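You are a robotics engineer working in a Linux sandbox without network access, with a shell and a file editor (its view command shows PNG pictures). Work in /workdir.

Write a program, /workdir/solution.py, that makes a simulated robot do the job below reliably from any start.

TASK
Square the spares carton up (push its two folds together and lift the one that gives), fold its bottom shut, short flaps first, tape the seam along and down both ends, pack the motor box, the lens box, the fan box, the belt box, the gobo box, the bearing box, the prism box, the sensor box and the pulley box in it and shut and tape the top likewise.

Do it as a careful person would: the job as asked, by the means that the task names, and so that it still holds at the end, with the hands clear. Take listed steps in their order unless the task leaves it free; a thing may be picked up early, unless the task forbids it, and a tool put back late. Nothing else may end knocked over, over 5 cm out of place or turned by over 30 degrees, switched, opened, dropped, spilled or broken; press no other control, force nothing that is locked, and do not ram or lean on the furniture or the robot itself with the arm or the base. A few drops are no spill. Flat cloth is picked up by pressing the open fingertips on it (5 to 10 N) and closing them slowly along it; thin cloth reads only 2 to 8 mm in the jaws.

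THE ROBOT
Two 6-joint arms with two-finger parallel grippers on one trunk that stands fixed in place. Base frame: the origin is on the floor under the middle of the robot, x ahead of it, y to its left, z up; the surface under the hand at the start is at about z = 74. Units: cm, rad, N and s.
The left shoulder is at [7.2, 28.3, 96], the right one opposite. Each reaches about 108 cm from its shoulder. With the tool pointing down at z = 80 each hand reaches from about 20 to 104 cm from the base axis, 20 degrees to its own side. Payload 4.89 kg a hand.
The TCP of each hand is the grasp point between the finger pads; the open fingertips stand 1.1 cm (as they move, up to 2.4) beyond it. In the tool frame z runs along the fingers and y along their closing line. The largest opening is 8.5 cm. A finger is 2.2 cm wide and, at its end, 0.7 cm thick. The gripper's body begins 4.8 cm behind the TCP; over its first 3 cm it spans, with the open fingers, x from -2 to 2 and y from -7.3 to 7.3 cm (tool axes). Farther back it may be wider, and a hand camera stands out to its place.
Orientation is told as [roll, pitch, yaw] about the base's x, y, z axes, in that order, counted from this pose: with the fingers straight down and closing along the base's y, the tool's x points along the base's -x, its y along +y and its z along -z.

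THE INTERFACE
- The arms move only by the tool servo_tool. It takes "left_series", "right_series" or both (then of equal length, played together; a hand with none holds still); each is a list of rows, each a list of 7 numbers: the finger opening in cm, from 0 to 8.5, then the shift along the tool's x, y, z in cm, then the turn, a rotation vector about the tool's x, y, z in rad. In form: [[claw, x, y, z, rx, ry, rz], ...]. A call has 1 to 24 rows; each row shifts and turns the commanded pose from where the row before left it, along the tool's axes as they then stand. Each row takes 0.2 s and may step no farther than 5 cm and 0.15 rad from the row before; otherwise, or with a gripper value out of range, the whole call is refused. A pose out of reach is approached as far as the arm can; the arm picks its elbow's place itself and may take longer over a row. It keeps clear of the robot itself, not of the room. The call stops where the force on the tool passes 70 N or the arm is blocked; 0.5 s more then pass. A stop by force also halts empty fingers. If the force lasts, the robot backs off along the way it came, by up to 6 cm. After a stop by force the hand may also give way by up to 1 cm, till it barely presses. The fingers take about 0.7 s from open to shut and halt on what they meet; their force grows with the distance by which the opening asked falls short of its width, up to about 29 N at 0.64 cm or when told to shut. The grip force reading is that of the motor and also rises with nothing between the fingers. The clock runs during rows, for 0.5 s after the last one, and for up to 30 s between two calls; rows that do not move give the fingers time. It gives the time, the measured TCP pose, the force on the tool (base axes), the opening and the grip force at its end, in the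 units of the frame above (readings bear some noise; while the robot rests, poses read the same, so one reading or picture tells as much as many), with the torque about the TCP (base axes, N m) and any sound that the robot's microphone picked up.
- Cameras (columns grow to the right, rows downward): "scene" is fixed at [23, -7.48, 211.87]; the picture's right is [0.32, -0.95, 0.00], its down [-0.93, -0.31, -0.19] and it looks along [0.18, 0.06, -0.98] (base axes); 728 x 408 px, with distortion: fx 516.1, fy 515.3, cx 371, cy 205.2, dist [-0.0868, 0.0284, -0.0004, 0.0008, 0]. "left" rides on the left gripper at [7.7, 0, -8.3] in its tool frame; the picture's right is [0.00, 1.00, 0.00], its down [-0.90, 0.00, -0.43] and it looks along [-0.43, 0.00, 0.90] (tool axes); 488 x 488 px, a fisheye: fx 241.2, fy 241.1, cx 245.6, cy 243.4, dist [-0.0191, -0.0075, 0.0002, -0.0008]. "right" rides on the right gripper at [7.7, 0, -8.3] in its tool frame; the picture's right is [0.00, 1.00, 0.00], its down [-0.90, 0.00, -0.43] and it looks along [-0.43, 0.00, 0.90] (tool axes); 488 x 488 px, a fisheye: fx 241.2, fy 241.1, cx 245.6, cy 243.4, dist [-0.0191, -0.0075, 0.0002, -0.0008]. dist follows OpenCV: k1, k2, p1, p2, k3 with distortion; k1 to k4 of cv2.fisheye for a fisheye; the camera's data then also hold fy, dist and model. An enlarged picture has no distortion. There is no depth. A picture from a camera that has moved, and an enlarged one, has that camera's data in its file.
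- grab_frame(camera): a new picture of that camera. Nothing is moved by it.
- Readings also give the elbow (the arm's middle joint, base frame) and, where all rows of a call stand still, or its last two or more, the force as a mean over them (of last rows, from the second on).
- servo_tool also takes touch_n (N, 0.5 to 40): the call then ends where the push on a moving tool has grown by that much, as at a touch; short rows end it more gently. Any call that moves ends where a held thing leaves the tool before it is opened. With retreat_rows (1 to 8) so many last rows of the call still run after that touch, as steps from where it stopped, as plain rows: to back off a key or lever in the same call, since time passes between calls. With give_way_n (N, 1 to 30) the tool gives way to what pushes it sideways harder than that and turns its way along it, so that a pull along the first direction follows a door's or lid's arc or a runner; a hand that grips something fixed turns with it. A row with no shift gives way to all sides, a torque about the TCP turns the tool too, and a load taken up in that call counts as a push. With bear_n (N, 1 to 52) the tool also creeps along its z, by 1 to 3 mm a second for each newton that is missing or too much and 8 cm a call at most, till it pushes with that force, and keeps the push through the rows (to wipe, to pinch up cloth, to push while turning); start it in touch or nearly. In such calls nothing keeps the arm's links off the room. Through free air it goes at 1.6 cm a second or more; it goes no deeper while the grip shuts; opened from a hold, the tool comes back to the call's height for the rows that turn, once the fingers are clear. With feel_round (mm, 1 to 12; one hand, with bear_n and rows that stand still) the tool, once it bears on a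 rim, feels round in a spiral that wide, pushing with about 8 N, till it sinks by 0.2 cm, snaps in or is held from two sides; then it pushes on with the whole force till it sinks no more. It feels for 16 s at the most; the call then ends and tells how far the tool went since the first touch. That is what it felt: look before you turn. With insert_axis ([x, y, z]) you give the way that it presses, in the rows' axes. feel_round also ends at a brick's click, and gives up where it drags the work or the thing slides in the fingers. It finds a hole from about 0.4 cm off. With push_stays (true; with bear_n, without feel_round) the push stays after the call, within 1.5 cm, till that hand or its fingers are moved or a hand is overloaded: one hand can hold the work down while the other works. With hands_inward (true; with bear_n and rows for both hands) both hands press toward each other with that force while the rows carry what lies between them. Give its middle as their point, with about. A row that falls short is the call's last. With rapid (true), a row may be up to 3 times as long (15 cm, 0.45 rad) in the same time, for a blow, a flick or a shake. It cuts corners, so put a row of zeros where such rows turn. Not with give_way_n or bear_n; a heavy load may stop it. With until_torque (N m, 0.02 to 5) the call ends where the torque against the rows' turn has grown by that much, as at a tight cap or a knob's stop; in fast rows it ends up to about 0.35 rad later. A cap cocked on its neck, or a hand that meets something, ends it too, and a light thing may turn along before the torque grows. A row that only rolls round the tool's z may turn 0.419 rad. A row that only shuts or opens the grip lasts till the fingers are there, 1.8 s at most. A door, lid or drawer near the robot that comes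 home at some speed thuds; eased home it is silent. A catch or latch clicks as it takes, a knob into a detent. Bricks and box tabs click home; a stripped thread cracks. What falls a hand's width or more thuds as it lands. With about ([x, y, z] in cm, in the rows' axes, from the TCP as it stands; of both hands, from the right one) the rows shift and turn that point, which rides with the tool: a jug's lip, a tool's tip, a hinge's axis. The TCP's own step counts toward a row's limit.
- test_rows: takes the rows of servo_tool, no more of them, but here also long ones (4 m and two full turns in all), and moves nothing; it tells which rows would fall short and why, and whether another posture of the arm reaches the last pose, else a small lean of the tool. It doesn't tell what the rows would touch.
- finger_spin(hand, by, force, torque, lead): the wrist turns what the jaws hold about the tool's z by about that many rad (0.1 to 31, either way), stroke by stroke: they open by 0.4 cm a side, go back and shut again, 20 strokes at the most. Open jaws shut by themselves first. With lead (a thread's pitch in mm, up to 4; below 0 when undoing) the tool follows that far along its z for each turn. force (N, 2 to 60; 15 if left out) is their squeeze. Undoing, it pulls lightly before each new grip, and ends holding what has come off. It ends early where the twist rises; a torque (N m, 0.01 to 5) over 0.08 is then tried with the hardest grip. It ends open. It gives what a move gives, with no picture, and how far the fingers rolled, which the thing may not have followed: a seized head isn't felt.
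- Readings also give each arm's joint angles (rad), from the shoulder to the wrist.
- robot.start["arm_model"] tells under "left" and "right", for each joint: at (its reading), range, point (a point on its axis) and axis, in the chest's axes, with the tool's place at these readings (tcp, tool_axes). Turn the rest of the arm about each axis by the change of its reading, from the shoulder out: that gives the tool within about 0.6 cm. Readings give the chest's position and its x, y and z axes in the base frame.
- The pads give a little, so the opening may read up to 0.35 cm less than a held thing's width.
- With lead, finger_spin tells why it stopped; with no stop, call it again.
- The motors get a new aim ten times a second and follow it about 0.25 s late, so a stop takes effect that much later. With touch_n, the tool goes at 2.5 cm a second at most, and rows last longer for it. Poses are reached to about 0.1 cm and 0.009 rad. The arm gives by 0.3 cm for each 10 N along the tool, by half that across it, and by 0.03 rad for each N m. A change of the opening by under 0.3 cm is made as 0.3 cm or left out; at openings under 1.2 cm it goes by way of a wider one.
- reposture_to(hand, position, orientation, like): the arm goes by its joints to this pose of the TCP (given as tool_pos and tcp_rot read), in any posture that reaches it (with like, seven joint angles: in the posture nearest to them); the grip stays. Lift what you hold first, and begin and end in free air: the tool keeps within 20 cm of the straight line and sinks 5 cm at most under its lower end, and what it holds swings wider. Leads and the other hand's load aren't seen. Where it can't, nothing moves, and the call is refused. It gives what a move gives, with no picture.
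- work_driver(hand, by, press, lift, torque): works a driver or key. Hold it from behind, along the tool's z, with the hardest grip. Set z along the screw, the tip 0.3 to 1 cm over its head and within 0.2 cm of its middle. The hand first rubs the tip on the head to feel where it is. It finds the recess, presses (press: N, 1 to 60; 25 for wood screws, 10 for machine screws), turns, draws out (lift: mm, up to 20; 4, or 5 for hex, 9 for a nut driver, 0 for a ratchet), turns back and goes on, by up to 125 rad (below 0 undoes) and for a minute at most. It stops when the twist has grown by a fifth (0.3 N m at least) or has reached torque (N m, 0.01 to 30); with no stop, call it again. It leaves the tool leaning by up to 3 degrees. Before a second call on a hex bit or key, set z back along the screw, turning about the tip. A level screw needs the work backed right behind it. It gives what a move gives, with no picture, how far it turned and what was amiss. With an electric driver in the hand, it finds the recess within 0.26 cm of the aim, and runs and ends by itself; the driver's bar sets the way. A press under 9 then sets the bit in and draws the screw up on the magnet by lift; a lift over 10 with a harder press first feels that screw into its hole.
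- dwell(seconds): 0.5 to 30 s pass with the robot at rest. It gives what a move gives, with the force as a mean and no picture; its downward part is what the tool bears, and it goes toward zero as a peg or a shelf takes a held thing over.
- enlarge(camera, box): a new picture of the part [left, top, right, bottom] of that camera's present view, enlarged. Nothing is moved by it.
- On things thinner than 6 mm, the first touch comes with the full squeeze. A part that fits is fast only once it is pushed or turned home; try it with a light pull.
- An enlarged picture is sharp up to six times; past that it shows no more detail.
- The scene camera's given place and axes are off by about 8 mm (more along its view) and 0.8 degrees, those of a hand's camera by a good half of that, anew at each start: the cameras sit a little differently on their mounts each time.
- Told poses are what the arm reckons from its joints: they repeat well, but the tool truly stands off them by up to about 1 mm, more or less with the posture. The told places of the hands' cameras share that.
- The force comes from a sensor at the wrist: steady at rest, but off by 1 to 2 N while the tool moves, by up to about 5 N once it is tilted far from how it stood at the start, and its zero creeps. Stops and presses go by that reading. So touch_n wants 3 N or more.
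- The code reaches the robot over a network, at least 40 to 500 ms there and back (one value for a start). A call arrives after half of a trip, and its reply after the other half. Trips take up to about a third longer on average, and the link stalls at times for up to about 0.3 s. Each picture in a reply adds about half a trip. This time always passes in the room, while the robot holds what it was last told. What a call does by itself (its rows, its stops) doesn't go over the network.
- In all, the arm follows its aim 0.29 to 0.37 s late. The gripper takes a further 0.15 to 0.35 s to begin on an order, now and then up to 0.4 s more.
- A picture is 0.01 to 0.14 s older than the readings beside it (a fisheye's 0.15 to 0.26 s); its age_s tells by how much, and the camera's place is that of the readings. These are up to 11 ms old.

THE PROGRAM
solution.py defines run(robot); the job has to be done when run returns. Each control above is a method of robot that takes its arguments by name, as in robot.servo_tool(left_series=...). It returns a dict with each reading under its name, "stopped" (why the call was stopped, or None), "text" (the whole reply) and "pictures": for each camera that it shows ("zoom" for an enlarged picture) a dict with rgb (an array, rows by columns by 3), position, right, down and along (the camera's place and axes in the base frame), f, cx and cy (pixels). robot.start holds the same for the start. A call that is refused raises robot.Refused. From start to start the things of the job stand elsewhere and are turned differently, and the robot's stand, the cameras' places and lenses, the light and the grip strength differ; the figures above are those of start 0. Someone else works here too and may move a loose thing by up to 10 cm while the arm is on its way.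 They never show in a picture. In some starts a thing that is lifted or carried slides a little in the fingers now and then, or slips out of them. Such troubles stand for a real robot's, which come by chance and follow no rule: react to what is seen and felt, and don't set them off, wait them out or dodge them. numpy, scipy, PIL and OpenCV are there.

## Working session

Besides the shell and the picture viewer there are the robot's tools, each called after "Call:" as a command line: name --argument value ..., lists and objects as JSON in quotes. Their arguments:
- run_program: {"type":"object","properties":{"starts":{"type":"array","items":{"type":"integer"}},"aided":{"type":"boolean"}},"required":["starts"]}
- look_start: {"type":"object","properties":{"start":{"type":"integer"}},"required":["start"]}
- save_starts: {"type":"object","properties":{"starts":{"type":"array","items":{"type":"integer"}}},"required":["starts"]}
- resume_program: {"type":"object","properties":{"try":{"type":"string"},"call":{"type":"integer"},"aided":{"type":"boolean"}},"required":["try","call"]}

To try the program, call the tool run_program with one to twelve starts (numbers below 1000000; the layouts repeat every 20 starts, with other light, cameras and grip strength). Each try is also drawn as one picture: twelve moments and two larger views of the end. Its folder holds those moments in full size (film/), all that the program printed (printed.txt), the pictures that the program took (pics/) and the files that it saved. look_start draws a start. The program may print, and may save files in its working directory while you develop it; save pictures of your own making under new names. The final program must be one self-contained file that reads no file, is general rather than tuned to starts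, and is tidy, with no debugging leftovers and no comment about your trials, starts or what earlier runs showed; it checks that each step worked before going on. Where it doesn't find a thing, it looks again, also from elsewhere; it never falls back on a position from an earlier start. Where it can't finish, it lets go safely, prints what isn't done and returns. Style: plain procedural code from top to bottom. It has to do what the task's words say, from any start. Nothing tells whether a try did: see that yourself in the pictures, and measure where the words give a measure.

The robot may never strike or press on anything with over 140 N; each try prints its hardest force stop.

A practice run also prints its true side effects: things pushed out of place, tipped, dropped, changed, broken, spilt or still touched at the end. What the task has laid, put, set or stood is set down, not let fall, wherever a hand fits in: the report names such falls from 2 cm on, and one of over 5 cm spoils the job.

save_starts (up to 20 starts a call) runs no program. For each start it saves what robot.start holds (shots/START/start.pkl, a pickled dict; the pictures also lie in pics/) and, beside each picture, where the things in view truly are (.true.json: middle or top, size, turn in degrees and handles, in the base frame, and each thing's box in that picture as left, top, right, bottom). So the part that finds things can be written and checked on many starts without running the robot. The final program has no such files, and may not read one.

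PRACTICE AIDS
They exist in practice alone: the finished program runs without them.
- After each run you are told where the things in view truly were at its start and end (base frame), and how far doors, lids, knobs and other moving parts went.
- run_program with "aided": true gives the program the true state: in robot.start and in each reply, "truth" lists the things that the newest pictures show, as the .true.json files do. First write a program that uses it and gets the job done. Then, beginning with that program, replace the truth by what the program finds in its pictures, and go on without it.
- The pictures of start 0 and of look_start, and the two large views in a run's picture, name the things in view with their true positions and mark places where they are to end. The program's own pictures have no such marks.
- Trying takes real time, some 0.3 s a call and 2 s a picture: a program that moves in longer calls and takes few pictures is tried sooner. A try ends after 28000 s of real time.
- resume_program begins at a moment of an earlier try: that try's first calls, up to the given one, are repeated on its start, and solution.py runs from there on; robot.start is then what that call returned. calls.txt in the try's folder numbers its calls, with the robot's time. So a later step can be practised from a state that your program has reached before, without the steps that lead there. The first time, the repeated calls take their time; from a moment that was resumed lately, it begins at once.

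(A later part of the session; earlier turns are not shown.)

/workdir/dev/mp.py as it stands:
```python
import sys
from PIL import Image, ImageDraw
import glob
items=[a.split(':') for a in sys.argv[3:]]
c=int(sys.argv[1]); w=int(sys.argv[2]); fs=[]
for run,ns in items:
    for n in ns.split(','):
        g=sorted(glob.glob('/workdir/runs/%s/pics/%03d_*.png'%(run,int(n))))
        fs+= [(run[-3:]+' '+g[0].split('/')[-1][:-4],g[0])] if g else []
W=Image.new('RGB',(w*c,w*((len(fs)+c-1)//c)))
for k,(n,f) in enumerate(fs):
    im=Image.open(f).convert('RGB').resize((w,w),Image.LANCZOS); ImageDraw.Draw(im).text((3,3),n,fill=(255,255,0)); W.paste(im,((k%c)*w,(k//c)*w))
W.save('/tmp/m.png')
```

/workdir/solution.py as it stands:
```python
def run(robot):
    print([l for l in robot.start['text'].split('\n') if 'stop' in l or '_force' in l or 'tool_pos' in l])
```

Call:
resume_program --try "121_start704" --call 71 --aided true

```text
start 704: the program ran to its end; ended at 129 s after 0 calls; force stops 1, the hardest at 70 N; side effects: sp lens is still touched; picture: runs/126_start704/film.png
truly, at the start (base frame, cm): spares carton middle [47.3, -12.9, 74.2], turned -54.0 degrees; motor box middle [64.8, 5.4, 75.8], turned 167.0 degrees; spares carton inside top [44.0, -15.4, 81.8], turned -54.0 degrees; lens box middle [59.9, 19.5, 75.6], turned 146.0 degrees; fan box middle [78.7, 20.0, 75.2], turned 9.0 degrees; belt box middle [69.6, -3.3, 75.1], turned -30.0 degrees; gobo box middle [55.3, 6.9, 75.0], turned -56.0 degrees; bearing box middle [54.5, 35.9, 75.4], turned -169.0 degrees; prism box middle [37.5, 11.8, 75.5], turned 49.0 degrees; sensor box middle [68.3, 22.5, 75.0], turned 178.0 degrees; pulley box middle [44.0, 19.6, 75.3], turned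 67.0 degrees; spares carton back wall middle [56.2, -25.0, 75.1], turned to 178.0 degrees (shut 90.0, open 0.0); spares carton back top flap middle [63.2, -19.8, 75.1], turned to 0.0 degrees (shut 90.0, open 0.0); red tape gun middle [62.2, -42.7, 76.9], turned -12.0 degrees; spares carton back bottom flap middle [49.3, -30.1, 75.1], turned to 0.0 degrees (shut 90.0, open 0.0); spares carton front top flap middle [54.3, -7.8, 74.2], turned to 0.0 degrees (shut 90.0, open 0.0)
truly, at the end (base frame, cm): spares carton middle [47.3, -12.9, 74.2], turned -54.0 degrees; motor box middle [61.4, 27.9, 75.8], turned 125.0 degrees; spares carton inside top [44.0, -15.4, 81.8], turned -54.0 degrees; lens box middle [55.6, 26.5, 75.6], turned 174.0 degrees; fan box middle [78.7, 20.0, 75.2], turned 9.0 degrees; belt box middle [69.6, -3.3, 75.1], turned -30.0 degrees; gobo box middle [52.0, 23.1, 75.0], turned -52.0 degrees; bearing box middle [54.5, 35.9, 75.4], turned -169.0 degrees; prism box middle [50.3, 14.7, 75.5], turned 125.0 degrees; sensor box middle [68.3, 22.5, 75.0], turned 178.0 degrees; pulley box middle [44.0, 19.6, 75.3], turned 67.0 degrees; red tape gun middle [62.2, -42.7, 76.9], turned -12.0 degrees; spares carton left top flap middle [51.9, -5.2, 74.8], turned to 0.0 degrees (shut 90.0, open 0.0); spares carton front top flap middle [54.3, -7.8, 74.2], turned to 0.0 degrees (shut 90.0, open 0.0); spares carton back bottom flap middle [49.3, -30.1, 75.1], turned to 0.0 degrees (shut 90.0, open 0.0); spares carton left wall middle [45.3, -10.1, 74.8], turned to 2.0 degrees (shut 90.0, open 0.0)
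truly, parts that move: spares carton back wall turns from 90 (shut) to 0 (open) degrees: 178 at the start, 178 to 178 on the way, 178 at the end; spares carton back top flap turns from 90 (shut) to 0 (open) degrees: 0 at the start, 0 to 0 on the way, 0 at the end; spares carton back bottom flap turns from 90 (shut) to 0 (open) degrees: 0 at the start, 0 to 0 on the way, 0 at the end; spares carton front top flap turns from 90 (shut) to 0 (open) degrees: 0 at the start, 0 to 0 on the way, 0 at the end; spares carton left top flap turns from 90 (shut) to 0 (open) degrees: 0 at the start, 0 to 0 on the way, 0 at the end; spares carton left wall turns from 90 (shut) to 0 (open) degrees: 2 at the start, 2 to 2 on the way, 2 at the end
['left_tool_pos: [61.29, 28.05, 79.01]', 'left_wrist_force: [-0.4, -0.1, -0.3]', 'left_grasp_force: 0.0', 'right_tool_pos: [47.98, -53.98, 104.02]', 'right_wrist_force: [0.0, -0.3, -0.6]', 'right_grasp_force: 0.1', 'stops so far: 1, the hardest at 70 N', 'stopped in row 1 (left hand): the force on the tool passed its limit at 70 N (the readings are from after the stop); the commanded pose is now the measured one']
```

```bash
cd /workdir/dev; cp final121.py ../solution.py; cmp ../solution.py ../runs/121_start700/solution.py && echo restored; python3 mp.py 5 310 121_start700:537,547,551,558,571 121_start705:514,523,530,543,552 121_start710:467,478,482,639,649,653,661,673 121_start706:175 121_start709:66
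```

```text
restored
```

View /tmp/m.png

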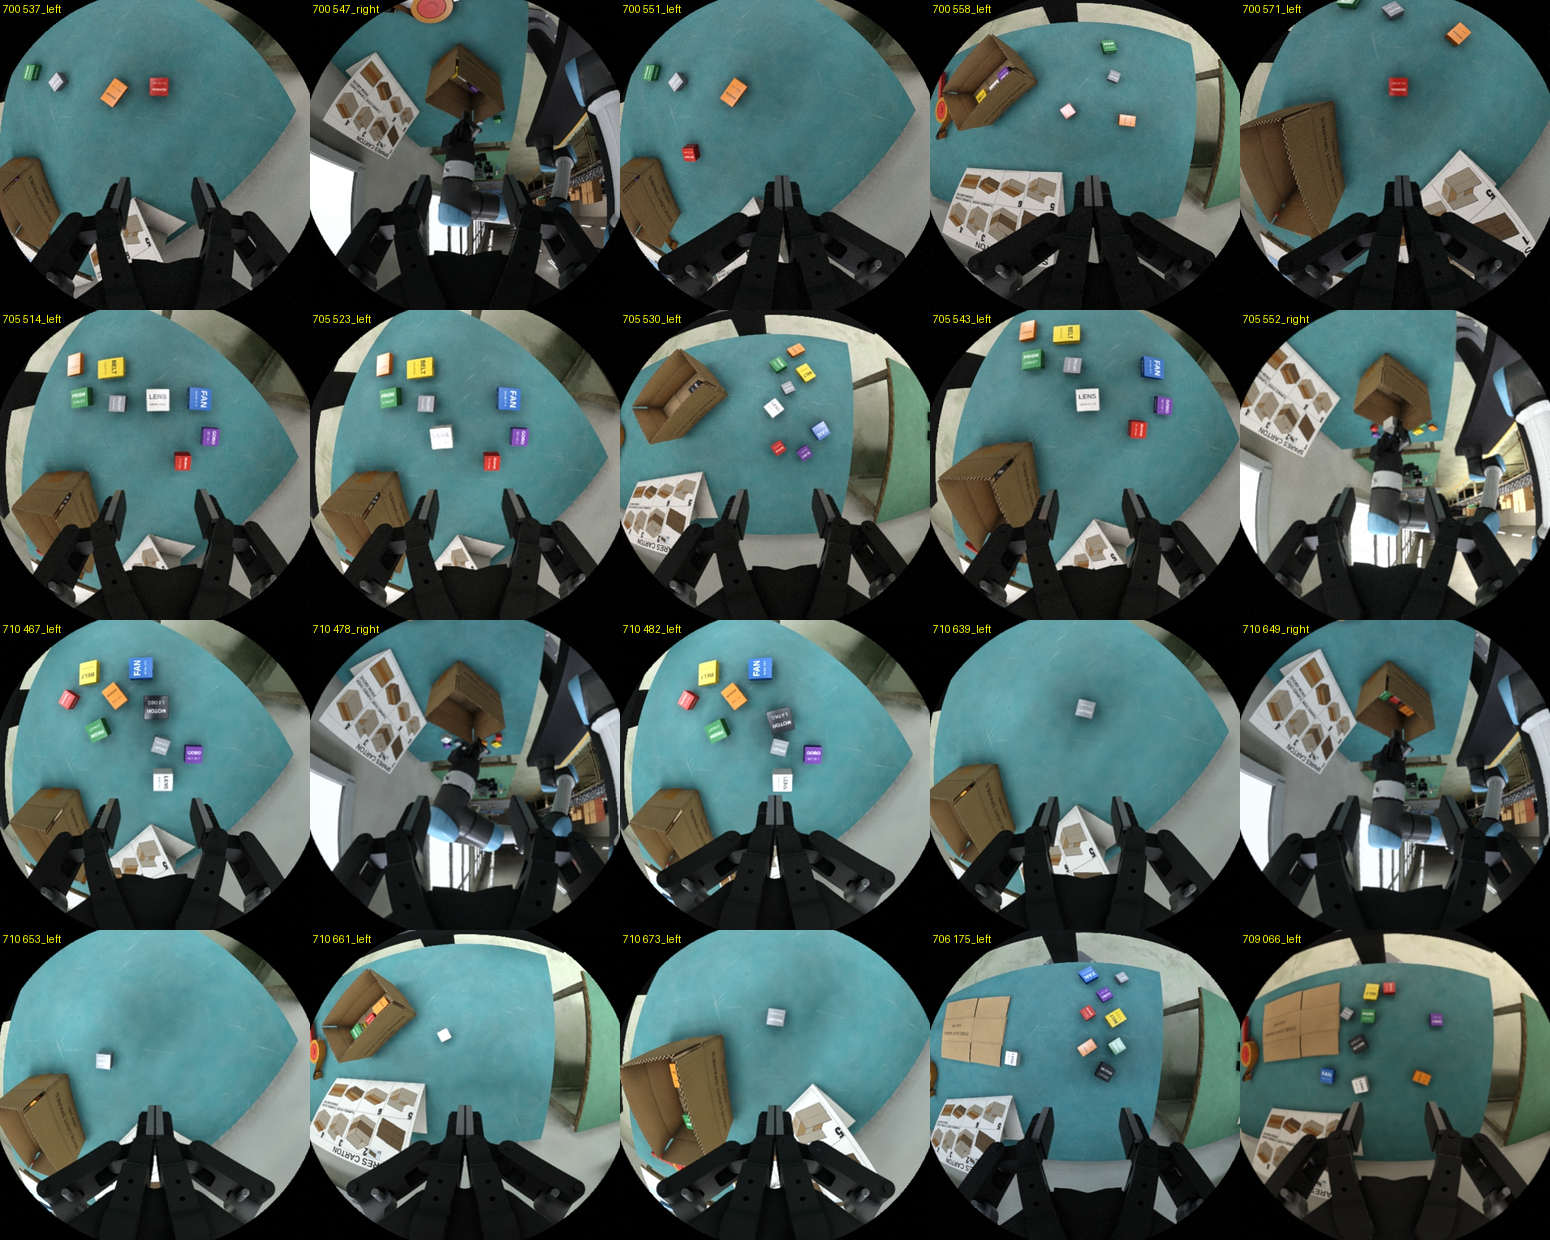

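Call:
run_program --starts '[712,713,714,715,716,717,718,719,720,721,722,723]' --aided false

```text
start 712: the program ran to its end; ended at 1594 s after 765 calls; force stops 0; side effects: none; picture: runs/127_start712/film.png
truly, at the start (base frame, cm): spares carton middle [46.0, -19.5, 74.2], turned -90.0 degrees; motor box middle [73.1, 5.6, 75.8], turned 128.0 degrees; spares carton inside top [41.8, -19.5, 81.8], turned -90.0 degrees; lens box middle [52.8, -1.6, 75.6], turned -79.0 degrees; fan box middle [47.3, 10.0, 75.2], turned 33.0 degrees; belt box middle [65.6, 8.6, 75.1], turned -13.0 degrees; gobo box middle [58.6, 6.6, 75.0], turned -166.0 degrees; bearing box middle [73.2, 19.6, 75.4], turned -28.0 degrees; prism box middle [57.6, 20.1, 75.5], turned 23.0 degrees; sensor box middle [39.0, 3.4, 75.0], turned -43.0 degrees; pulley box middle [37.6, -3.7, 75.3], turned 112.0 degrees; red tape gun middle [51.9, -54.2, 76.9], turned 30.0 degrees; spares carton back top flap middle [54.6, -34.5, 75.1], turned to 0.0 degrees (shut 90.0, open 0.0); carton leaflet middle [85.2, -23.9, 87.3], turned -91.0 degrees; spares carton back wall middle [46.0, -34.5, 75.1], turned to 178.0 degrees (shut 90.0, open 0.0); spares carton front top flap middle [54.6, -19.5, 74.2], turned to 0.0 degrees (shut 90.0, open 0.0)
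truly, at the end (base frame, cm): spares carton middle [56.5, -10.6, 79.0], turned -56.0 degrees; spares carton right top flap middle [54.3, -21.3, 83.4], turned to 90.0 degrees (shut 90.0, open 0.0); spares carton left top flap middle [46.3, -8.9, 83.4], turned to 90.0 degrees (shut 90.0, open 0.0); spares carton right wall middle [56.6, -24.4, 79.0], turned to 87.6 degrees (shut 90.0, open 0.0); spares carton left wall middle [44.0, -5.9, 79.0], turned to 87.6 degrees (shut 90.0, open 0.0); spares carton back top flap middle [47.3, -17.5, 83.8], turned to 90.3 degrees (shut 90.0, open 0.0); spares carton front top flap middle [53.3, -12.7, 83.8], turned to 90.3 degrees (shut 90.0, open 0.0); spares carton back wall middle [44.1, -19.7, 79.0], turned to 92.4 degrees (shut 90.0, open 0.0); red tape gun middle [51.7, -54.3, 76.9], turned 30.0 degrees; carton leaflet middle [85.2, -23.9, 87.3], turned -91.0 degrees
truly, parts that move: spares carton back top flap turns from 90 (shut) to 0 (open) degrees: 0 at the start, 0 to 90.4 on the way, 90.3 at the end; spares carton back wall turns from 90 (shut) to 0 (open) degrees: 178 at the start, 70.2 to 178 on the way, 92.4 at the end; spares carton front top flap turns from 90 (shut) to 0 (open) degrees: 0 at the start, 0 to 90.3 on the way, 90.3 at the end; spares carton left top flap turns from 90 (shut) to 0 (open) degrees: 0 at the start, 0 to 91.8 on the way, 90 at the end; spares carton left wall turns from 90 (shut) to 0 (open) degrees: 2 at the start, 2 to 109.8 on the way, 87.6 at the end; spares carton left bottom flap turns from 90 (shut) to 0 (open) degrees: 0 at the start, 0 to 93.3 on the way, 89.7 at the end; spares carton front bottom flap turns from 90 (shut) to 0 (open) degrees: 0 at the start, 0 to 90.4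 on the way, 90 at the end; spares carton right wall turns from 90 (shut) to 0 (open) degrees: 2 at the start, 2 to 90.2 on the way, 87.6 at the end
The carton is packed, and taped at the bottom and the top.

start 713: the program ran to its end; ended at 1217 s after 744 calls; force stops 0; side effects: none; picture: runs/127_start713/film.png
truly, at the start (base frame, cm): spares carton middle [44.1, -15.8, 74.2], turned -55.0 degrees; motor box middle [40.7, 6.5, 75.8], turned 74.0 degrees; spares carton inside top [40.7, -18.3, 81.8], turned -55.0 degrees; lens box middle [58.5, 21.2, 75.6], turned 140.0 degrees; fan box middle [48.7, 21.7, 75.2], turned -78.0 degrees; belt box middle [63.7, -5.7, 75.1], turned 15.0 degrees; gobo box middle [64.2, 29.8, 75.0], turned -129.0 degrees; bearing box middle [60.1, 8.9, 75.4], turned -85.0 degrees; prism box middle [57.9, 2.3, 75.5], turned 119.0 degrees; sensor box middle [73.6, 3.0, 75.0], turned -89.0 degrees; pulley box middle [35.1, 13.7, 75.3], turned -33.0 degrees; red tape gun middle [50.9, -55.7, 76.9], turned 13.0 degrees; carton leaflet middle [86.0, -25.9, 87.3], turned -102.0 degrees; spares carton back wall middle [52.8, -28.1, 75.1], turned to 178.0 degrees (shut 90.0, open 0.0); spares carton back top flap middle [59.8, -23.1, 75.1], turned to 0.0 degrees (shut 90.0, open 0.0); spares carton back bottom flap middle [45.7, -33.1, 75.1], turned to 0.0 degrees (shut 90.0, open 0.0)
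truly, at the end (base frame, cm): spares carton middle [56.3, -10.5, 79.0], turned -56.0 degrees; spares carton right top flap middle [54.1, -21.2, 83.4], turned to 90.0 degrees (shut 90.0, open 0.0); spares carton left top flap middle [46.2, -8.8, 83.4], turned to 90.0 degrees (shut 90.0, open 0.0); spares carton left wall middle [43.9, -5.8, 79.0], turned to 87.5 degrees (shut 90.0, open 0.0); spares carton right wall middle [56.4, -24.3, 79.0], turned to 87.5 degrees (shut 90.0, open 0.0); spares carton back top flap middle [47.1, -17.5, 83.8], turned to 90.3 degrees (shut 90.0, open 0.0); spares carton front top flap middle [53.2, -12.6, 83.8], turned to 90.3 degrees (shut 90.0, open 0.0); spares carton back wall middle [44.0, -19.6, 79.0], turned to 92.5 degrees (shut 90.0, open 0.0); red tape gun middle [50.9, -55.5, 76.9], turned 15.0 degrees; carton leaflet middle [86.0, -25.9, 87.3], turned -102.0 degrees
truly, parts that move: spares carton back wall turns from 90 (shut) to 0 (open) degrees: 178 at the start, 70.7 to 178 on the way, 92.5 at the end; spares carton back top flap turns from 90 (shut) to 0 (open) degrees: 0 at the start, 0 to 90.4 on the way, 90.3 at the end; spares carton back bottom flap turns from 90 (shut) to 0 (open) degrees: 0 at the start, -1.5 to 90.3 on the way, 90 at the end; spares carton left top flap turns from 90 (shut) to 0 (open) degrees: 0 at the start, 0 to 90.9 on the way, 90 at the end; spares carton front top flap turns from 90 (shut) to 0 (open) degrees: 0 at the start, 0 to 90.3 on the way, 90.3 at the end; spares carton left wall turns from 90 (shut) to 0 (open) degrees: 2 at the start, 2 to 109.3 on the way, 87.5 at the end; spares carton right top flap turns from 90 (shut) to 0 (open) degrees: -0 at the start, -0 to 90.3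 on the way, 90 at the end; spares carton right bottom flap turns from 90 (shut) to 0 (open) degrees: -0 at the start, -0 to 92.3 on the way, 89.7 at the end
The carton is packed, and taped at the bottom and the top.

start 714: the program ran to its end; ended at 1175 s after 707 calls; force stops 0; side effects: none; picture: runs/127_start714/film.png
truly, at the start (base frame, cm): spares carton middle [34.2, -1.6, 74.2], turned -97.0 degrees; motor box middle [63.8, 4.6, 75.8], turned -98.0 degrees; spares carton inside top [30.0, -1.1, 81.8], turned -97.0 degrees; lens box middle [56.7, 13.3, 75.6], turned -47.0 degrees; fan box middle [39.8, 28.6, 75.2], turned 118.0 degrees; belt box middle [66.0, 22.9, 75.1], turned 58.0 degrees; gobo box middle [68.3, 11.5, 75.0], turned -175.0 degrees; bearing box middle [42.5, 17.2, 75.4], turned -32.0 degrees; prism box middle [39.8, 36.8, 75.5], turned 65.0 degrees; sensor box middle [30.1, 18.5, 75.0], turned -79.0 degrees; pulley box middle [57.4, 2.9, 75.3], turned 17.0 degrees; carton leaflet middle [78.5, -21.6, 87.3], turned -93.0 degrees; spares carton back top flap middle [41.1, -17.5, 75.1], turned to 0.0 degrees (shut 90.0, open 0.0); spares carton front top flap middle [42.8, -2.6, 74.2], turned to 0.0 degrees (shut 90.0, open 0.0); spares carton left top flap middle [42.8, 0.9, 74.8], turned to 0.0 degrees (shut 90.0, open 0.0); spares carton back wall middle [32.5, -16.5, 75.1], turned to 178.0 degrees (shut 90.0, open 0.0)
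truly, at the end (base frame, cm): spares carton middle [56.5, -9.1, 79.0], turned -55.0 degrees; spares carton right top flap middle [54.4, -19.7, 83.4], turned to 90.0 degrees (shut 90.0, open 0.0); spares carton left top flap middle [46.1, -7.5, 83.4], turned to 90.0 degrees (shut 90.0, open 0.0); spares carton right wall middle [56.6, -22.8, 79.0], turned to 88.6 degrees (shut 90.0, open 0.0); spares carton left wall middle [43.9, -4.4, 79.0], turned to 88.6 degrees (shut 90.0, open 0.0); spares carton back top flap middle [47.2, -15.9, 83.8], turned to 90.3 degrees (shut 90.0, open 0.0); spares carton front top flap middle [53.3, -11.3, 83.8], turned to 90.3 degrees (shut 90.0, open 0.0); carton leaflet middle [78.5, -21.6, 87.3], turned -93.0 degrees; spares carton back wall middle [44.0, -18.1, 79.0], turned to 91.4 degrees (shut 90.0, open 0.0); red tape gun middle [44.0, -44.3, 76.9], turned -12.0 degrees
truly, parts that move: spares carton back top flap turns from 90 (shut) to 0 (open) degrees: 0 at the start, 0 to 90.4 on the way, 90.3 at the end; spares carton front top flap turns from 90 (shut) to 0 (open) degrees: 0 at the start, -0.3 to 90.3 on the way, 90.3 at the end; spares carton left top flap turns from 90 (shut) to 0 (open) degrees: 0 at the start, 0 to 91.2 on the way, 90 at the end; spares carton back wall turns from 90 (shut) to 0 (open) degrees: 178 at the start, 70.1 to 178 on the way, 91.4 at the end; spares carton left wall turns from 90 (shut) to 0 (open) degrees: 2 at the start, 2 to 109.9 on the way, 88.6 at the end; spares carton right top flap turns from 90 (shut) to 0 (open) degrees: -0 at the start, -0 to 90.3 on the way, 90 at the end; spares carton left bottom flap turns from 90 (shut) to 0 (open) degrees: 0 at the start, 0 to 92.4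 on the way, 89.7 at the end; spares carton back bottom flap turns from 90 (shut) to 0 (open) degrees: 0 at the start, 0 to 90.3 on the way, 90 at the end
The carton is packed, and taped at the bottom and the top.

start 715: the program ran to its end; ended at 1291 s after 737 calls; force stops 0; side effects: none; picture: runs/127_start715/film.png
truly, at the start (base frame, cm): spares carton middle [45.9, -17.8, 74.2], turned 13.0 degrees; motor box middle [55.0, 9.6, 75.8], turned 76.0 degrees; spares carton inside top [46.8, -21.9, 81.8], turned 13.0 degrees; lens box middle [70.2, 4.9, 75.6], turned -23.0 degrees; fan box middle [63.0, 8.6, 75.2], turned -160.0 degrees; belt box middle [63.5, 18.6, 75.1], turned 168.0 degrees; gobo box middle [71.5, 14.0, 75.0], turned 124.0 degrees; bearing box middle [38.1, -1.7, 75.4], turned -37.0 degrees; prism box middle [46.2, 10.7, 75.5], turned -137.0 degrees; sensor box middle [39.3, 14.6, 75.0], turned -175.0 degrees; pulley box middle [37.2, 5.1, 75.3], turned -46.0 degrees; spares carton back bottom flap middle [62.4, -22.9, 75.1], turned to 0.0 degrees (shut 90.0, open 0.0); spares carton front bottom flap middle [47.8, -26.2, 74.2], turned to 0.0 degrees (shut 90.0, open 0.0); spares carton left bottom flap middle [44.3, -26.6, 74.8], turned to 0.0 degrees (shut 90.0, open 0.0); spares carton back wall middle [60.5, -14.5, 75.1], turned to 178.0 degrees (shut 90.0, open 0.0); spares carton left wall middle [42.5, -18.6, 74.8], turned to 2.0 degrees (shut 90.0, open 0.0)
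truly, at the end (base frame, cm): spares carton middle [56.4, -10.6, 79.0], turned -56.0 degrees; spares carton left top flap middle [46.1, -8.9, 83.4], turned to 90.0 degrees (shut 90.0, open 0.0); spares carton right top flap middle [54.3, -21.2, 83.4], turned to 90.0 degrees (shut 90.0, open 0.0); spares carton left wall middle [43.9, -5.8, 79.0], turned to 88.6 degrees (shut 90.0, open 0.0); spares carton right wall middle [56.5, -24.3, 79.0], turned to 88.6 degrees (shut 90.0, open 0.0); spares carton back top flap middle [47.1, -17.4, 83.8], turned to 90.3 degrees (shut 90.0, open 0.0); spares carton front top flap middle [53.3, -12.7, 83.8], turned to 90.3 degrees (shut 90.0, open 0.0); spares carton back wall middle [43.9, -19.5, 79.0], turned to 91.4 degrees (shut 90.0, open 0.0); red tape gun middle [54.1, -53.0, 76.9], turned -20.0 degrees; carton leaflet middle [86.5, -21.2, 87.3], turned -91.0 degrees
truly, parts that move: spares carton back bottom flap turns from 90 (shut) to 0 (open) degrees: 0 at the start, 0 to 90.3 on the way, 90 at the end; spares carton front bottom flap turns from 90 (shut) to 0 (open) degrees: 0 at the start, 0 to 90.4 on the way, 90 at the end; spares carton left bottom flap turns from 90 (shut) to 0 (open) degrees: 0 at the start, 0 to 92.3 on the way, 89.7 at the end; spares carton back wall turns from 90 (shut) to 0 (open) degrees: 178 at the start, 70.8 to 178 on the way, 91.4 at the end; spares carton left wall turns from 90 (shut) to 0 (open) degrees: 2 at the start, 2 to 109.2 on the way, 88.6 at the end; spares carton right top flap turns from 90 (shut) to 0 (open) degrees: -0 at the start, -0.1 to 90.8 on the way, 90 at the end; spares carton back top flap turns from 90 (shut) to 0 (open) degrees: 0 at the start, 0 to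 90.4 on the way, 90.3 at the end; spares carton front top flap turns from 90 (shut) to 0 (open) degrees: 0 at the start, 0 to 90.3 on the way, 90.3 at the end
The carton is packed, and taped at the bottom and the top.

start 716: the program ran to its end; ended at 1144 s after 790 calls; force stops 0; side effects: none; picture: runs/127_start716/film.png
truly, at the start (base frame, cm): spares carton middle [38.2, -17.9, 74.2], turned -81.0 degrees; motor box middle [34.0, 14.3, 75.8], turned -156.0 degrees; spares carton inside top [34.0, -18.5, 81.8], turned -81.0 degrees; lens box middle [52.6, 25.1, 75.6], turned -113.0 degrees; fan box middle [60.4, 12.8, 75.2], turned 161.0 degrees; belt box middle [67.4, 5.1, 75.1], turned -145.0 degrees; gobo box middle [54.3, 5.0, 75.0], turned -159.0 degrees; bearing box middle [58.4, -3.3, 75.4], turned -64.0 degrees; prism box middle [44.7, 15.6, 75.5], turned 68.0 degrees; sensor box middle [65.3, 25.9, 75.0], turned 142.0 degrees; pulley box middle [44.2, -1.2, 75.3], turned 114.0 degrees; spares carton back top flap middle [49.0, -31.4, 75.1], turned to 0.0 degrees (shut 90.0, open 0.0); spares carton back wall middle [40.5, -32.7, 75.1], turned to 178.0 degrees (shut 90.0, open 0.0); spares carton front top flap middle [46.7, -16.6, 74.2], turned to 0.0 degrees (shut 90.0, open 0.0); spares carton left top flap middle [45.8, -13.2, 74.8], turned to 0.0 degrees (shut 90.0, open 0.0); carton leaflet middle [81.9, -23.7, 87.3], turned -88.0 degrees
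truly, at the end (base frame, cm): spares carton middle [44.5, -20.0, 86.4], turned -55.0 degrees; motor box middle [34.0, 14.3, 75.8], turned -156.0 degrees; spares carton inside top [50.8, -15.5, 90.6], turned -55.0 degrees; lens box middle [52.6, 25.1, 75.6], turned -113.0 degrees; belt box middle [68.7, 16.7, 75.1], turned -145.0 degrees; gobo box middle [44.0, 24.1, 75.0], turned -145.0 degrees; bearing box middle [58.9, 30.8, 75.4], turned -55.0 degrees; prism box middle [44.7, 15.6, 75.5], turned 68.0 degrees; sensor box middle [65.3, 25.9, 75.0], turned 142.0 degrees; pulley box middle [35.6, 23.1, 75.3], turned 126.0 degrees; spares carton right bottom flap middle [55.2, -21.7, 90.8], turned to 90.0 degrees (shut 90.0, open 0.0); spares carton left bottom flap middle [46.6, -9.7, 90.8], turned to 90.0 degrees (shut 90.0, open 0.0); spares carton right wall middle [57.4, -24.8, 86.4], turned to 88.5 degrees (shut 90.0, open 0.0); spares carton left wall middle [44.5, -6.5, 86.4], turned to 88.5 degrees (shut 90.0, open 0.0); spares carton front bottom flap middle [47.6, -17.8, 91.2], turned to 90.3 degrees (shut 90.0, open 0.0); spares carton back bottom flap middle [54.2, -13.6, 91.2], turned to 90.3 degrees (shut 90.0, open 0.0)
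truly, parts that move: spares carton back top flap turns from 90 (shut) to 0 (open) degrees: 0 at the start, 0 to 0 on the way, 0 at the end; spares carton back wall turns from 90 (shut) to 0 (open) degrees: 178 at the start, 71.1 to 178 on the way, 91.5 at the end; spares carton front top flap turns from 90 (shut) to 0 (open) degrees: 0 at the start, 0 to 0.1 on the way, 0.1 at the end; spares carton left top flap turns from 90 (shut) to 0 (open) degrees: 0 at the start, 0 to 0 on the way, 0 at the end; spares carton left wall turns from 90 (shut) to 0 (open) degrees: 2 at the start, 2 to 108.9 on the way, 88.5 at the end; spares carton right top flap turns from 90 (shut) to 0 (open) degrees: -0 at the start, -0 to -0 on the way, -0 at the end; spares carton right wall turns from 90 (shut) to 0 (open) degrees: 2 at the start, 2 to 90.1 on the way, 88.5 at the end; spares carton right bottom flap turns from 90 (shut) to 0 (open) degrees: -0 at the start, -0 to 92.5 on the way, 90 at the end
Stopped because the seam could not be shut and taped. Not done: shutting and taping the bottom, turning the carton upright, packing the boxes, shutting and taping the top.

start 717: the program ran to its end; ended at 1101 s after 698 calls; force stops 0; side effects: none; picture: runs/127_start717/film.png
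truly, at the start (base frame, cm): motor box middle [44.4, 33.8, 75.8], turned 97.0 degrees; spares carton inside top [59.2, -2.4, 81.8], turned -123.0 degrees; lens box middle [67.8, 21.7, 75.6], turned 57.0 degrees; fan box middle [78.0, 23.1, 75.2], turned -109.0 degrees; belt box middle [57.1, 19.3, 75.1], turned -165.0 degrees; gobo box middle [57.3, 31.3, 75.0], turned -112.0 degrees; bearing box middle [72.8, 13.1, 75.4], turned -105.0 degrees; prism box middle [79.5, 29.7, 75.5], turned 1.0 degrees; sensor box middle [67.7, 33.1, 75.0], turned 119.0 degrees; pulley box middle [48.6, 21.1, 75.3], turned -118.0 degrees; spares carton back wall middle [54.5, -17.3, 75.1], turned to 178.0 degrees (shut 90.0, open 0.0); spares carton back bottom flap middle [47.3, -12.5, 75.1], turned to 0.0 degrees (shut 90.0, open 0.0); spares carton front bottom flap middle [55.5, 0.0, 74.2], turned to 0.0 degrees (shut 90.0, open 0.0); spares carton left wall middle [64.6, -1.8, 74.8], turned to 2.0 degrees (shut 90.0, open 0.0); spares carton left bottom flap middle [57.7, 2.7, 74.8], turned to 0.0 degrees (shut 90.0, open 0.0); spares carton back top flap middle [61.7, -22.0, 75.1], turned to 0.0 degrees (shut 90.0, open 0.0)
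truly, at the end (base frame, cm): spares carton middle [56.2, -10.6, 79.0], turned -56.0 degrees; spares carton right top flap middle [54.1, -21.4, 83.4], turned to 90.0 degrees (shut 90.0, open 0.0); spares carton left top flap middle [46.0, -9.0, 83.4], turned to 90.0 degrees (shut 90.0, open 0.0); spares carton left wall middle [43.7, -5.9, 79.0], turned to 87.4 degrees (shut 90.0, open 0.0); spares carton right wall middle [56.3, -24.4, 79.0], turned to 87.4 degrees (shut 90.0, open 0.0); spares carton back top flap middle [47.0, -17.6, 83.8], turned to 90.3 degrees (shut 90.0, open 0.0); spares carton front top flap middle [53.0, -12.7, 83.8], turned to 90.3 degrees (shut 90.0, open 0.0); red tape gun middle [54.4, -46.7, 76.9], turned 7.0 degrees; spares carton back wall middle [43.9, -19.8, 79.0], turned to 92.6 degrees (shut 90.0, open 0.0)
truly, parts that move: spares carton back wall turns from 90 (shut) to 0 (open) degrees: 178 at the start, 69.9 to 178 on the way, 92.6 at the end; spares carton back bottom flap turns from 90 (shut) to 0 (open) degrees: 0 at the start, -1.5 to 90.3 on the way, 90 at the end; spares carton front bottom flap turns from 90 (shut) to 0 (open) degrees: 0 at the start, -0.1 to 90.4 on the way, 90 at the end; spares carton left wall turns from 90 (shut) to 0 (open) degrees: 2 at the start, 2 to 110.1 on the way, 87.4 at the end; spares carton left bottom flap turns from 90 (shut) to 0 (open) degrees: 0 at the start, 0 to 92.6 on the way, 89.7 at the end; spares carton back top flap turns from 90 (shut) to 0 (open) degrees: 0 at the start, 0 to 90.4 on the way, 90.3 at the end; spares carton left top flap turns from 90 (shut) to 0 (open) degrees: 0 at the start, 0 to 91.3 on the way, 90 at the end; spares carton right top flap turns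 from 90 (shut) to 0 (open) degrees: -0 at the start, -0 to 90.9 on the way, 90 at the end
The carton is packed, and taped at the bottom and the top.

start 718: the program ran to its end; ended at 1428 s after 705 calls; force stops 0; side effects: none; picture: runs/127_start718/film.png
truly, at the start (base frame, cm): spares carton middle [41.3, -6.6, 74.2], turned -120.0 degrees; motor box middle [64.5, 0.8, 75.8], turned -85.0 degrees; spares carton inside top [37.7, -4.5, 81.8], turned -120.0 degrees; lens box middle [43.5, 36.9, 75.6], turned 169.0 degrees; fan box middle [61.6, 10.4, 75.2], turned -98.0 degrees; belt box middle [48.5, 16.5, 75.1], turned 165.0 degrees; gobo box middle [56.5, 20.3, 75.0], turned 97.0 degrees; bearing box middle [41.7, 13.7, 75.4], turned -9.0 degrees; prism box middle [36.6, 25.2, 75.5], turned -95.0 degrees; sensor box middle [76.5, 16.7, 75.0], turned 31.0 degrees; pulley box middle [49.8, 24.3, 75.3], turned -32.0 degrees; carton leaflet middle [83.1, -10.7, 87.3], turned -85.0 degrees; spares carton front top flap middle [48.7, -11.0, 74.2], turned to 0.0 degrees (shut 90.0, open 0.0); spares carton left top flap middle [50.2, -7.8, 74.8], turned to 0.0 degrees (shut 90.0, open 0.0); spares carton back top flap middle [41.1, -23.9, 75.1], turned to 0.0 degrees (shut 90.0, open 0.0); spares carton left wall middle [43.1, -3.6, 74.8], turned to 2.0 degrees (shut 90.0, open 0.0)
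truly, at the end (base frame, cm): spares carton middle [56.5, -10.4, 79.0], turned -56.0 degrees; spares carton right top flap middle [54.4, -21.1, 83.4], turned to 90.0 degrees (shut 90.0, open 0.0); spares carton left top flap middle [46.3, -8.8, 83.4], turned to 90.0 degrees (shut 90.0, open 0.0); spares carton right wall middle [56.7, -24.1, 79.0], turned to 88.1 degrees (shut 90.0, open 0.0); spares carton left wall middle [44.0, -5.7, 79.0], turned to 88.1 degrees (shut 90.0, open 0.0); spares carton back top flap middle [47.3, -17.3, 83.8], turned to 90.3 degrees (shut 90.0, open 0.0); spares carton front top flap middle [53.4, -12.5, 83.8], turned to 90.3 degrees (shut 90.0, open 0.0); spares carton back wall middle [44.1, -19.5, 79.0], turned to 91.9 degrees (shut 90.0, open 0.0); red tape gun middle [54.4, -51.1, 76.9], turned 27.0 degrees; carton leaflet middle [83.2, -10.6, 87.3], turned -85.0 degrees
truly, parts that move: spares carton front top flap turns from 90 (shut) to 0 (open) degrees: 0 at the start, 0 to 90.3 on the way, 90.3 at the end; spares carton left top flap turns from 90 (shut) to 0 (open) degrees: 0 at the start, 0 to 91.6 on the way, 90 at the end; spares carton back top flap turns from 90 (shut) to 0 (open) degrees: 0 at the start, 0 to 90.4 on the way, 90.3 at the end; spares carton left wall turns from 90 (shut) to 0 (open) degrees: 2 at the start, 2 to 109.6 on the way, 88.1 at the end; spares carton left bottom flap turns from 90 (shut) to 0 (open) degrees: 0 at the start, 0 to 92.1 on the way, 89.7 at the end; spares carton right top flap turns from 90 (shut) to 0 (open) degrees: -0 at the start, -0 to 90.7 on the way, 90 at the end; spares carton front bottom flap turns from 90 (shut) to 0 (open) degrees: 0 at the start, 0 to 90.4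 on the way, 90 at the end; spares carton back wall turns from 90 (shut) to 0 (open) degrees: 178 at the start, 70.4 to 178 on the way, 91.9 at the end
The carton is packed, and taped at the bottom and the top.

start 719: the program ran to its end; ended at 1387 s after 855 calls; force stops 0; side effects: none; picture: runs/127_start719/film.png
truly, at the start (base frame, cm): spares carton middle [46.0, -19.5, 74.2], turned -90.0 degrees; motor box middle [63.8, -8.2, 75.8], turned 93.0 degrees; spares carton inside top [41.8, -19.5, 81.8], turned -90.0 degrees; lens box middle [52.9, 4.3, 75.6], turned -136.0 degrees; fan box middle [52.9, 23.9, 75.2], turned -29.0 degrees; belt box middle [44.8, 22.1, 75.1], turned -86.0 degrees; gobo box middle [66.6, 22.2, 75.0], turned -56.0 degrees; bearing box middle [64.6, 14.4, 75.4], turned -59.0 degrees; prism box middle [71.6, 11.0, 75.5], turned 34.0 degrees; sensor box middle [54.4, -4.4, 75.0], turned 147.0 degrees; pulley box middle [38.0, 5.6, 75.3], turned 80.0 degrees; spares carton back top flap middle [54.6, -34.5, 75.1], turned to 0.0 degrees (shut 90.0, open 0.0); spares carton front top flap middle [54.6, -19.5, 74.2], turned to 0.0 degrees (shut 90.0, open 0.0); spares carton back wall middle [46.0, -34.5, 75.1], turned to 178.0 degrees (shut 90.0, open 0.0); carton leaflet middle [88.9, -25.0, 87.3], turned -90.0 degrees; spares carton left top flap middle [54.2, -16.0, 74.8], turned to 0.0 degrees (shut 90.0, open 0.0)
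truly, at the end (base frame, cm): spares carton middle [56.5, -10.6, 79.0], turned -55.0 degrees; spares carton right top flap middle [54.4, -21.2, 83.4], turned to 90.0 degrees (shut 90.0, open 0.0); spares carton left top flap middle [46.2, -9.0, 83.4], turned to 90.0 degrees (shut 90.0, open 0.0); spares carton right wall middle [56.6, -24.3, 79.0], turned to 88.3 degrees (shut 90.0, open 0.0); spares carton left wall middle [43.9, -5.9, 79.0], turned to 88.3 degrees (shut 90.0, open 0.0); spares carton back top flap middle [47.2, -17.5, 83.8], turned to 90.3 degrees (shut 90.0, open 0.0); spares carton front top flap middle [53.3, -12.7, 83.8], turned to 90.3 degrees (shut 90.0, open 0.0); spares carton back wall middle [44.1, -19.7, 79.0], turned to 91.7 degrees (shut 90.0, open 0.0); red tape gun middle [50.0, -56.3, 76.9], turned 6.0 degrees; carton leaflet middle [88.9, -25.0, 87.3], turned -90.0 degrees
truly, parts that move: spares carton back top flap turns from 90 (shut) to 0 (open) degrees: 0 at the start, 0 to 90.4 on the way, 90.3 at the end; spares carton front top flap turns from 90 (shut) to 0 (open) degrees: 0 at the start, 0 to 90.3 on the way, 90.3 at the end; spares carton back wall turns from 90 (shut) to 0 (open) degrees: 178 at the start, 70.1 to 178 on the way, 91.7 at the end; spares carton left top flap turns from 90 (shut) to 0 (open) degrees: 0 at the start, 0 to 91.6 on the way, 90 at the end; spares carton left wall turns from 90 (shut) to 0 (open) degrees: 2 at the start, 2 to 109.9 on the way, 88.3 at the end; spares carton left bottom flap turns from 90 (shut) to 0 (open) degrees: 0 at the start, 0 to 92.4 on the way, 89.7 at the end; spares carton front bottom flap turns from 90 (shut) to 0 (open) degrees: 0 at the start, 0 to 90.4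 on the way, 90 at the end; spares carton right top flap turns from 90 (shut) to 0 (open) degrees: -0 at the start, -0 to 91 on the way, 90 at the end
The carton is packed, and taped at the bottom and the top.

start 720: the program ran to its end; ended at 1222 s after 742 calls; force stops 0; side effects: none; picture: runs/127_start720/film.png
truly, at the start (base frame, cm): spares carton middle [46.0, -9.5, 74.2], turned -90.0 degrees; motor box middle [63.1, 11.8, 75.8], turned 100.0 degrees; spares carton inside top [41.8, -9.5, 81.8], turned -90.0 degrees; lens box middle [52.2, 30.8, 75.6], turned 163.0 degrees; fan box middle [35.6, 8.6, 75.2], turned 57.0 degrees; belt box middle [70.4, 11.7, 75.1], turned 138.0 degrees; gobo box middle [49.8, 12.4, 75.0], turned -85.0 degrees; bearing box middle [64.1, -5.2, 75.4], turned -148.0 degrees; prism box middle [38.6, 20.4, 75.5], turned 104.0 degrees; sensor box middle [62.1, 26.1, 75.0], turned 176.0 degrees; pulley box middle [48.8, 21.8, 75.3], turned -110.0 degrees; spares carton back top flap middle [54.6, -24.5, 75.1], turned to 0.0 degrees (shut 90.0, open 0.0); spares carton back wall middle [46.0, -24.5, 75.1], turned to 178.0 degrees (shut 90.0, open 0.0); spares carton front top flap middle [54.6, -9.5, 74.2], turned to 0.0 degrees (shut 90.0, open 0.0); spares carton back bottom flap middle [37.4, -24.5, 75.1], turned to 0.0 degrees (shut 90.0, open 0.0); spares carton left top flap middle [54.2, -6.0, 74.8], turned to 0.0 degrees (shut 90.0, open 0.0)
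truly, at the end (base frame, cm): spares carton middle [56.4, -10.7, 79.0], turned -56.0 degrees; spares carton right top flap middle [54.2, -21.4, 83.4], turned to 90.0 degrees (shut 90.0, open 0.0); spares carton left top flap middle [46.2, -9.0, 83.4], turned to 90.0 degrees (shut 90.0, open 0.0); spares carton right wall middle [56.5, -24.5, 79.0], turned to 87.9 degrees (shut 90.0, open 0.0); spares carton left wall middle [43.9, -6.0, 79.0], turned to 87.9 degrees (shut 90.0, open 0.0); spares carton back top flap middle [47.2, -17.6, 83.8], turned to 90.3 degrees (shut 90.0, open 0.0); spares carton front top flap middle [53.3, -12.8, 83.8], turned to 90.3 degrees (shut 90.0, open 0.0); red tape gun middle [49.8, -46.8, 76.9], turned 5.0 degrees; spares carton back wall middle [44.0, -19.7, 79.0], turned to 92.1 degrees (shut 90.0, open 0.0); carton leaflet middle [88.9, -15.0, 87.3], turned -90.0 degrees
truly, parts that move: spares carton back top flap turns from 90 (shut) to 0 (open) degrees: 0 at the start, 0 to 90.4 on the way, 90.3 at the end; spares carton back wall turns from 90 (shut) to 0 (open) degrees: 178 at the start, 70.2 to 178 on the way, 92.1 at the end; spares carton front top flap turns from 90 (shut) to 0 (open) degrees: 0 at the start, 0 to 90.3 on the way, 90.3 at the end; spares carton back bottom flap turns from 90 (shut) to 0 (open) degrees: 0 at the start, 0 to 90.3 on the way, 90 at the end; spares carton left top flap turns from 90 (shut) to 0 (open) degrees: 0 at the start, 0 to 91.1 on the way, 90 at the end; spares carton left wall turns from 90 (shut) to 0 (open) degrees: 2 at the start, 2 to 109.8 on the way, 87.9 at the end; spares carton left bottom flap turns from 90 (shut) to 0 (open) degrees: 0 at the start, 0 to 91.7 on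 the way, 89.7 at the end; spares carton right top flap turns from 90 (shut) to 0 (open) degrees: -0 at the start, -0 to 90.4 on the way, 90 at the end
The carton is packed, and taped at the bottom and the top.

start 721: the program ran to its end; ended at 1316 s after 796 calls; force stops 0; side effects: none; picture: runs/127_start721/film.png
truly, at the start (base frame, cm): spares carton middle [33.5, -19.1, 74.2], turned -72.0 degrees; motor box middle [63.7, 5.4, 75.8], turned 55.0 degrees; spares carton inside top [29.5, -20.4, 81.8], turned -72.0 degrees; lens box middle [42.8, 3.0, 75.6], turned -18.0 degrees; fan box middle [60.6, 13.6, 75.2], turned 136.0 degrees; belt box middle [36.9, 10.7, 75.1], turned 36.0 degrees; gobo box middle [57.6, -7.7, 75.0], turned -6.0 degrees; bearing box middle [49.2, 9.7, 75.4], turned -174.0 degrees; prism box middle [49.7, 19.6, 75.5], turned 31.0 degrees; sensor box middle [52.4, -19.4, 75.0], turned 176.0 degrees; pulley box middle [47.1, -4.0, 75.3], turned -54.0 degrees; carton leaflet middle [78.9, -30.7, 87.3], turned -84.0 degrees; spares carton right top flap middle [47.1, -34.1, 74.4], turned to -0.0 degrees (shut 90.0, open 0.0); red tape gun middle [44.4, -62.5, 76.9], turned -15.0 degrees; spares carton back top flap middle [46.4, -30.7, 75.1], turned to 0.0 degrees (shut 90.0, open 0.0); spares carton left top flap middle [40.3, -13.2, 74.8], turned to 0.0 degrees (shut 90.0, open 0.0)
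truly, at the end (base frame, cm): spares carton middle [56.3, -10.5, 79.0], turned -56.0 degrees; spares carton right top flap middle [54.1, -21.3, 83.4], turned to 90.0 degrees (shut 90.0, open 0.0); spares carton left top flap middle [46.1, -8.9, 83.4], turned to 90.0 degrees (shut 90.0, open 0.0); spares carton right wall middle [56.4, -24.4, 79.0], turned to 87.4 degrees (shut 90.0, open 0.0); spares carton left wall middle [43.8, -5.9, 79.0], turned to 87.4 degrees (shut 90.0, open 0.0); spares carton back top flap middle [47.1, -17.5, 83.8], turned to 90.3 degrees (shut 90.0, open 0.0); spares carton front top flap middle [53.1, -12.7, 83.8], turned to 90.3 degrees (shut 90.0, open 0.0); carton leaflet middle [78.9, -30.7, 87.3], turned -84.0 degrees; spares carton back wall middle [44.0, -19.7, 79.0], turned to 92.6 degrees (shut 90.0, open 0.0); red tape gun middle [44.0, -62.1, 76.9], turned -15.0 degrees
truly, parts that move: spares carton right top flap turns from 90 (shut) to 0 (open) degrees: -0 at the start, -0 to 91.1 on the way, 90 at the end; spares carton back top flap turns from 90 (shut) to 0 (open) degrees: 0 at the start, 0 to 90.4 on the way, 90.3 at the end; spares carton left top flap turns from 90 (shut) to 0 (open) degrees: 0 at the start, 0 to 91.7 on the way, 90 at the end; spares carton right wall turns from 90 (shut) to 0 (open) degrees: 2 at the start, 2 to 90.2 on the way, 87.4 at the end; spares carton front top flap turns from 90 (shut) to 0 (open) degrees: 0 at the start, 0 to 90.3 on the way, 90.3 at the end; spares carton left wall turns from 90 (shut) to 0 (open) degrees: 2 at the start, 2 to 108.9 on the way, 87.4 at the end; spares carton back wall turns from 90 (shut) to 0 (open) degrees: 178 at the start, 71.1 to 178 on the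 way, 92.6 at the end; spares carton right bottom flap turns from 90 (shut) to 0 (open) degrees: -0 at the start, -0 to 92 on the way, 89.7 at the end
The carton is packed, and taped at the bottom and the top.

start 722: the program ran to its end; ended at 1319 s after 763 calls; force stops 0; side effects: none; picture: runs/127_start722/film.png
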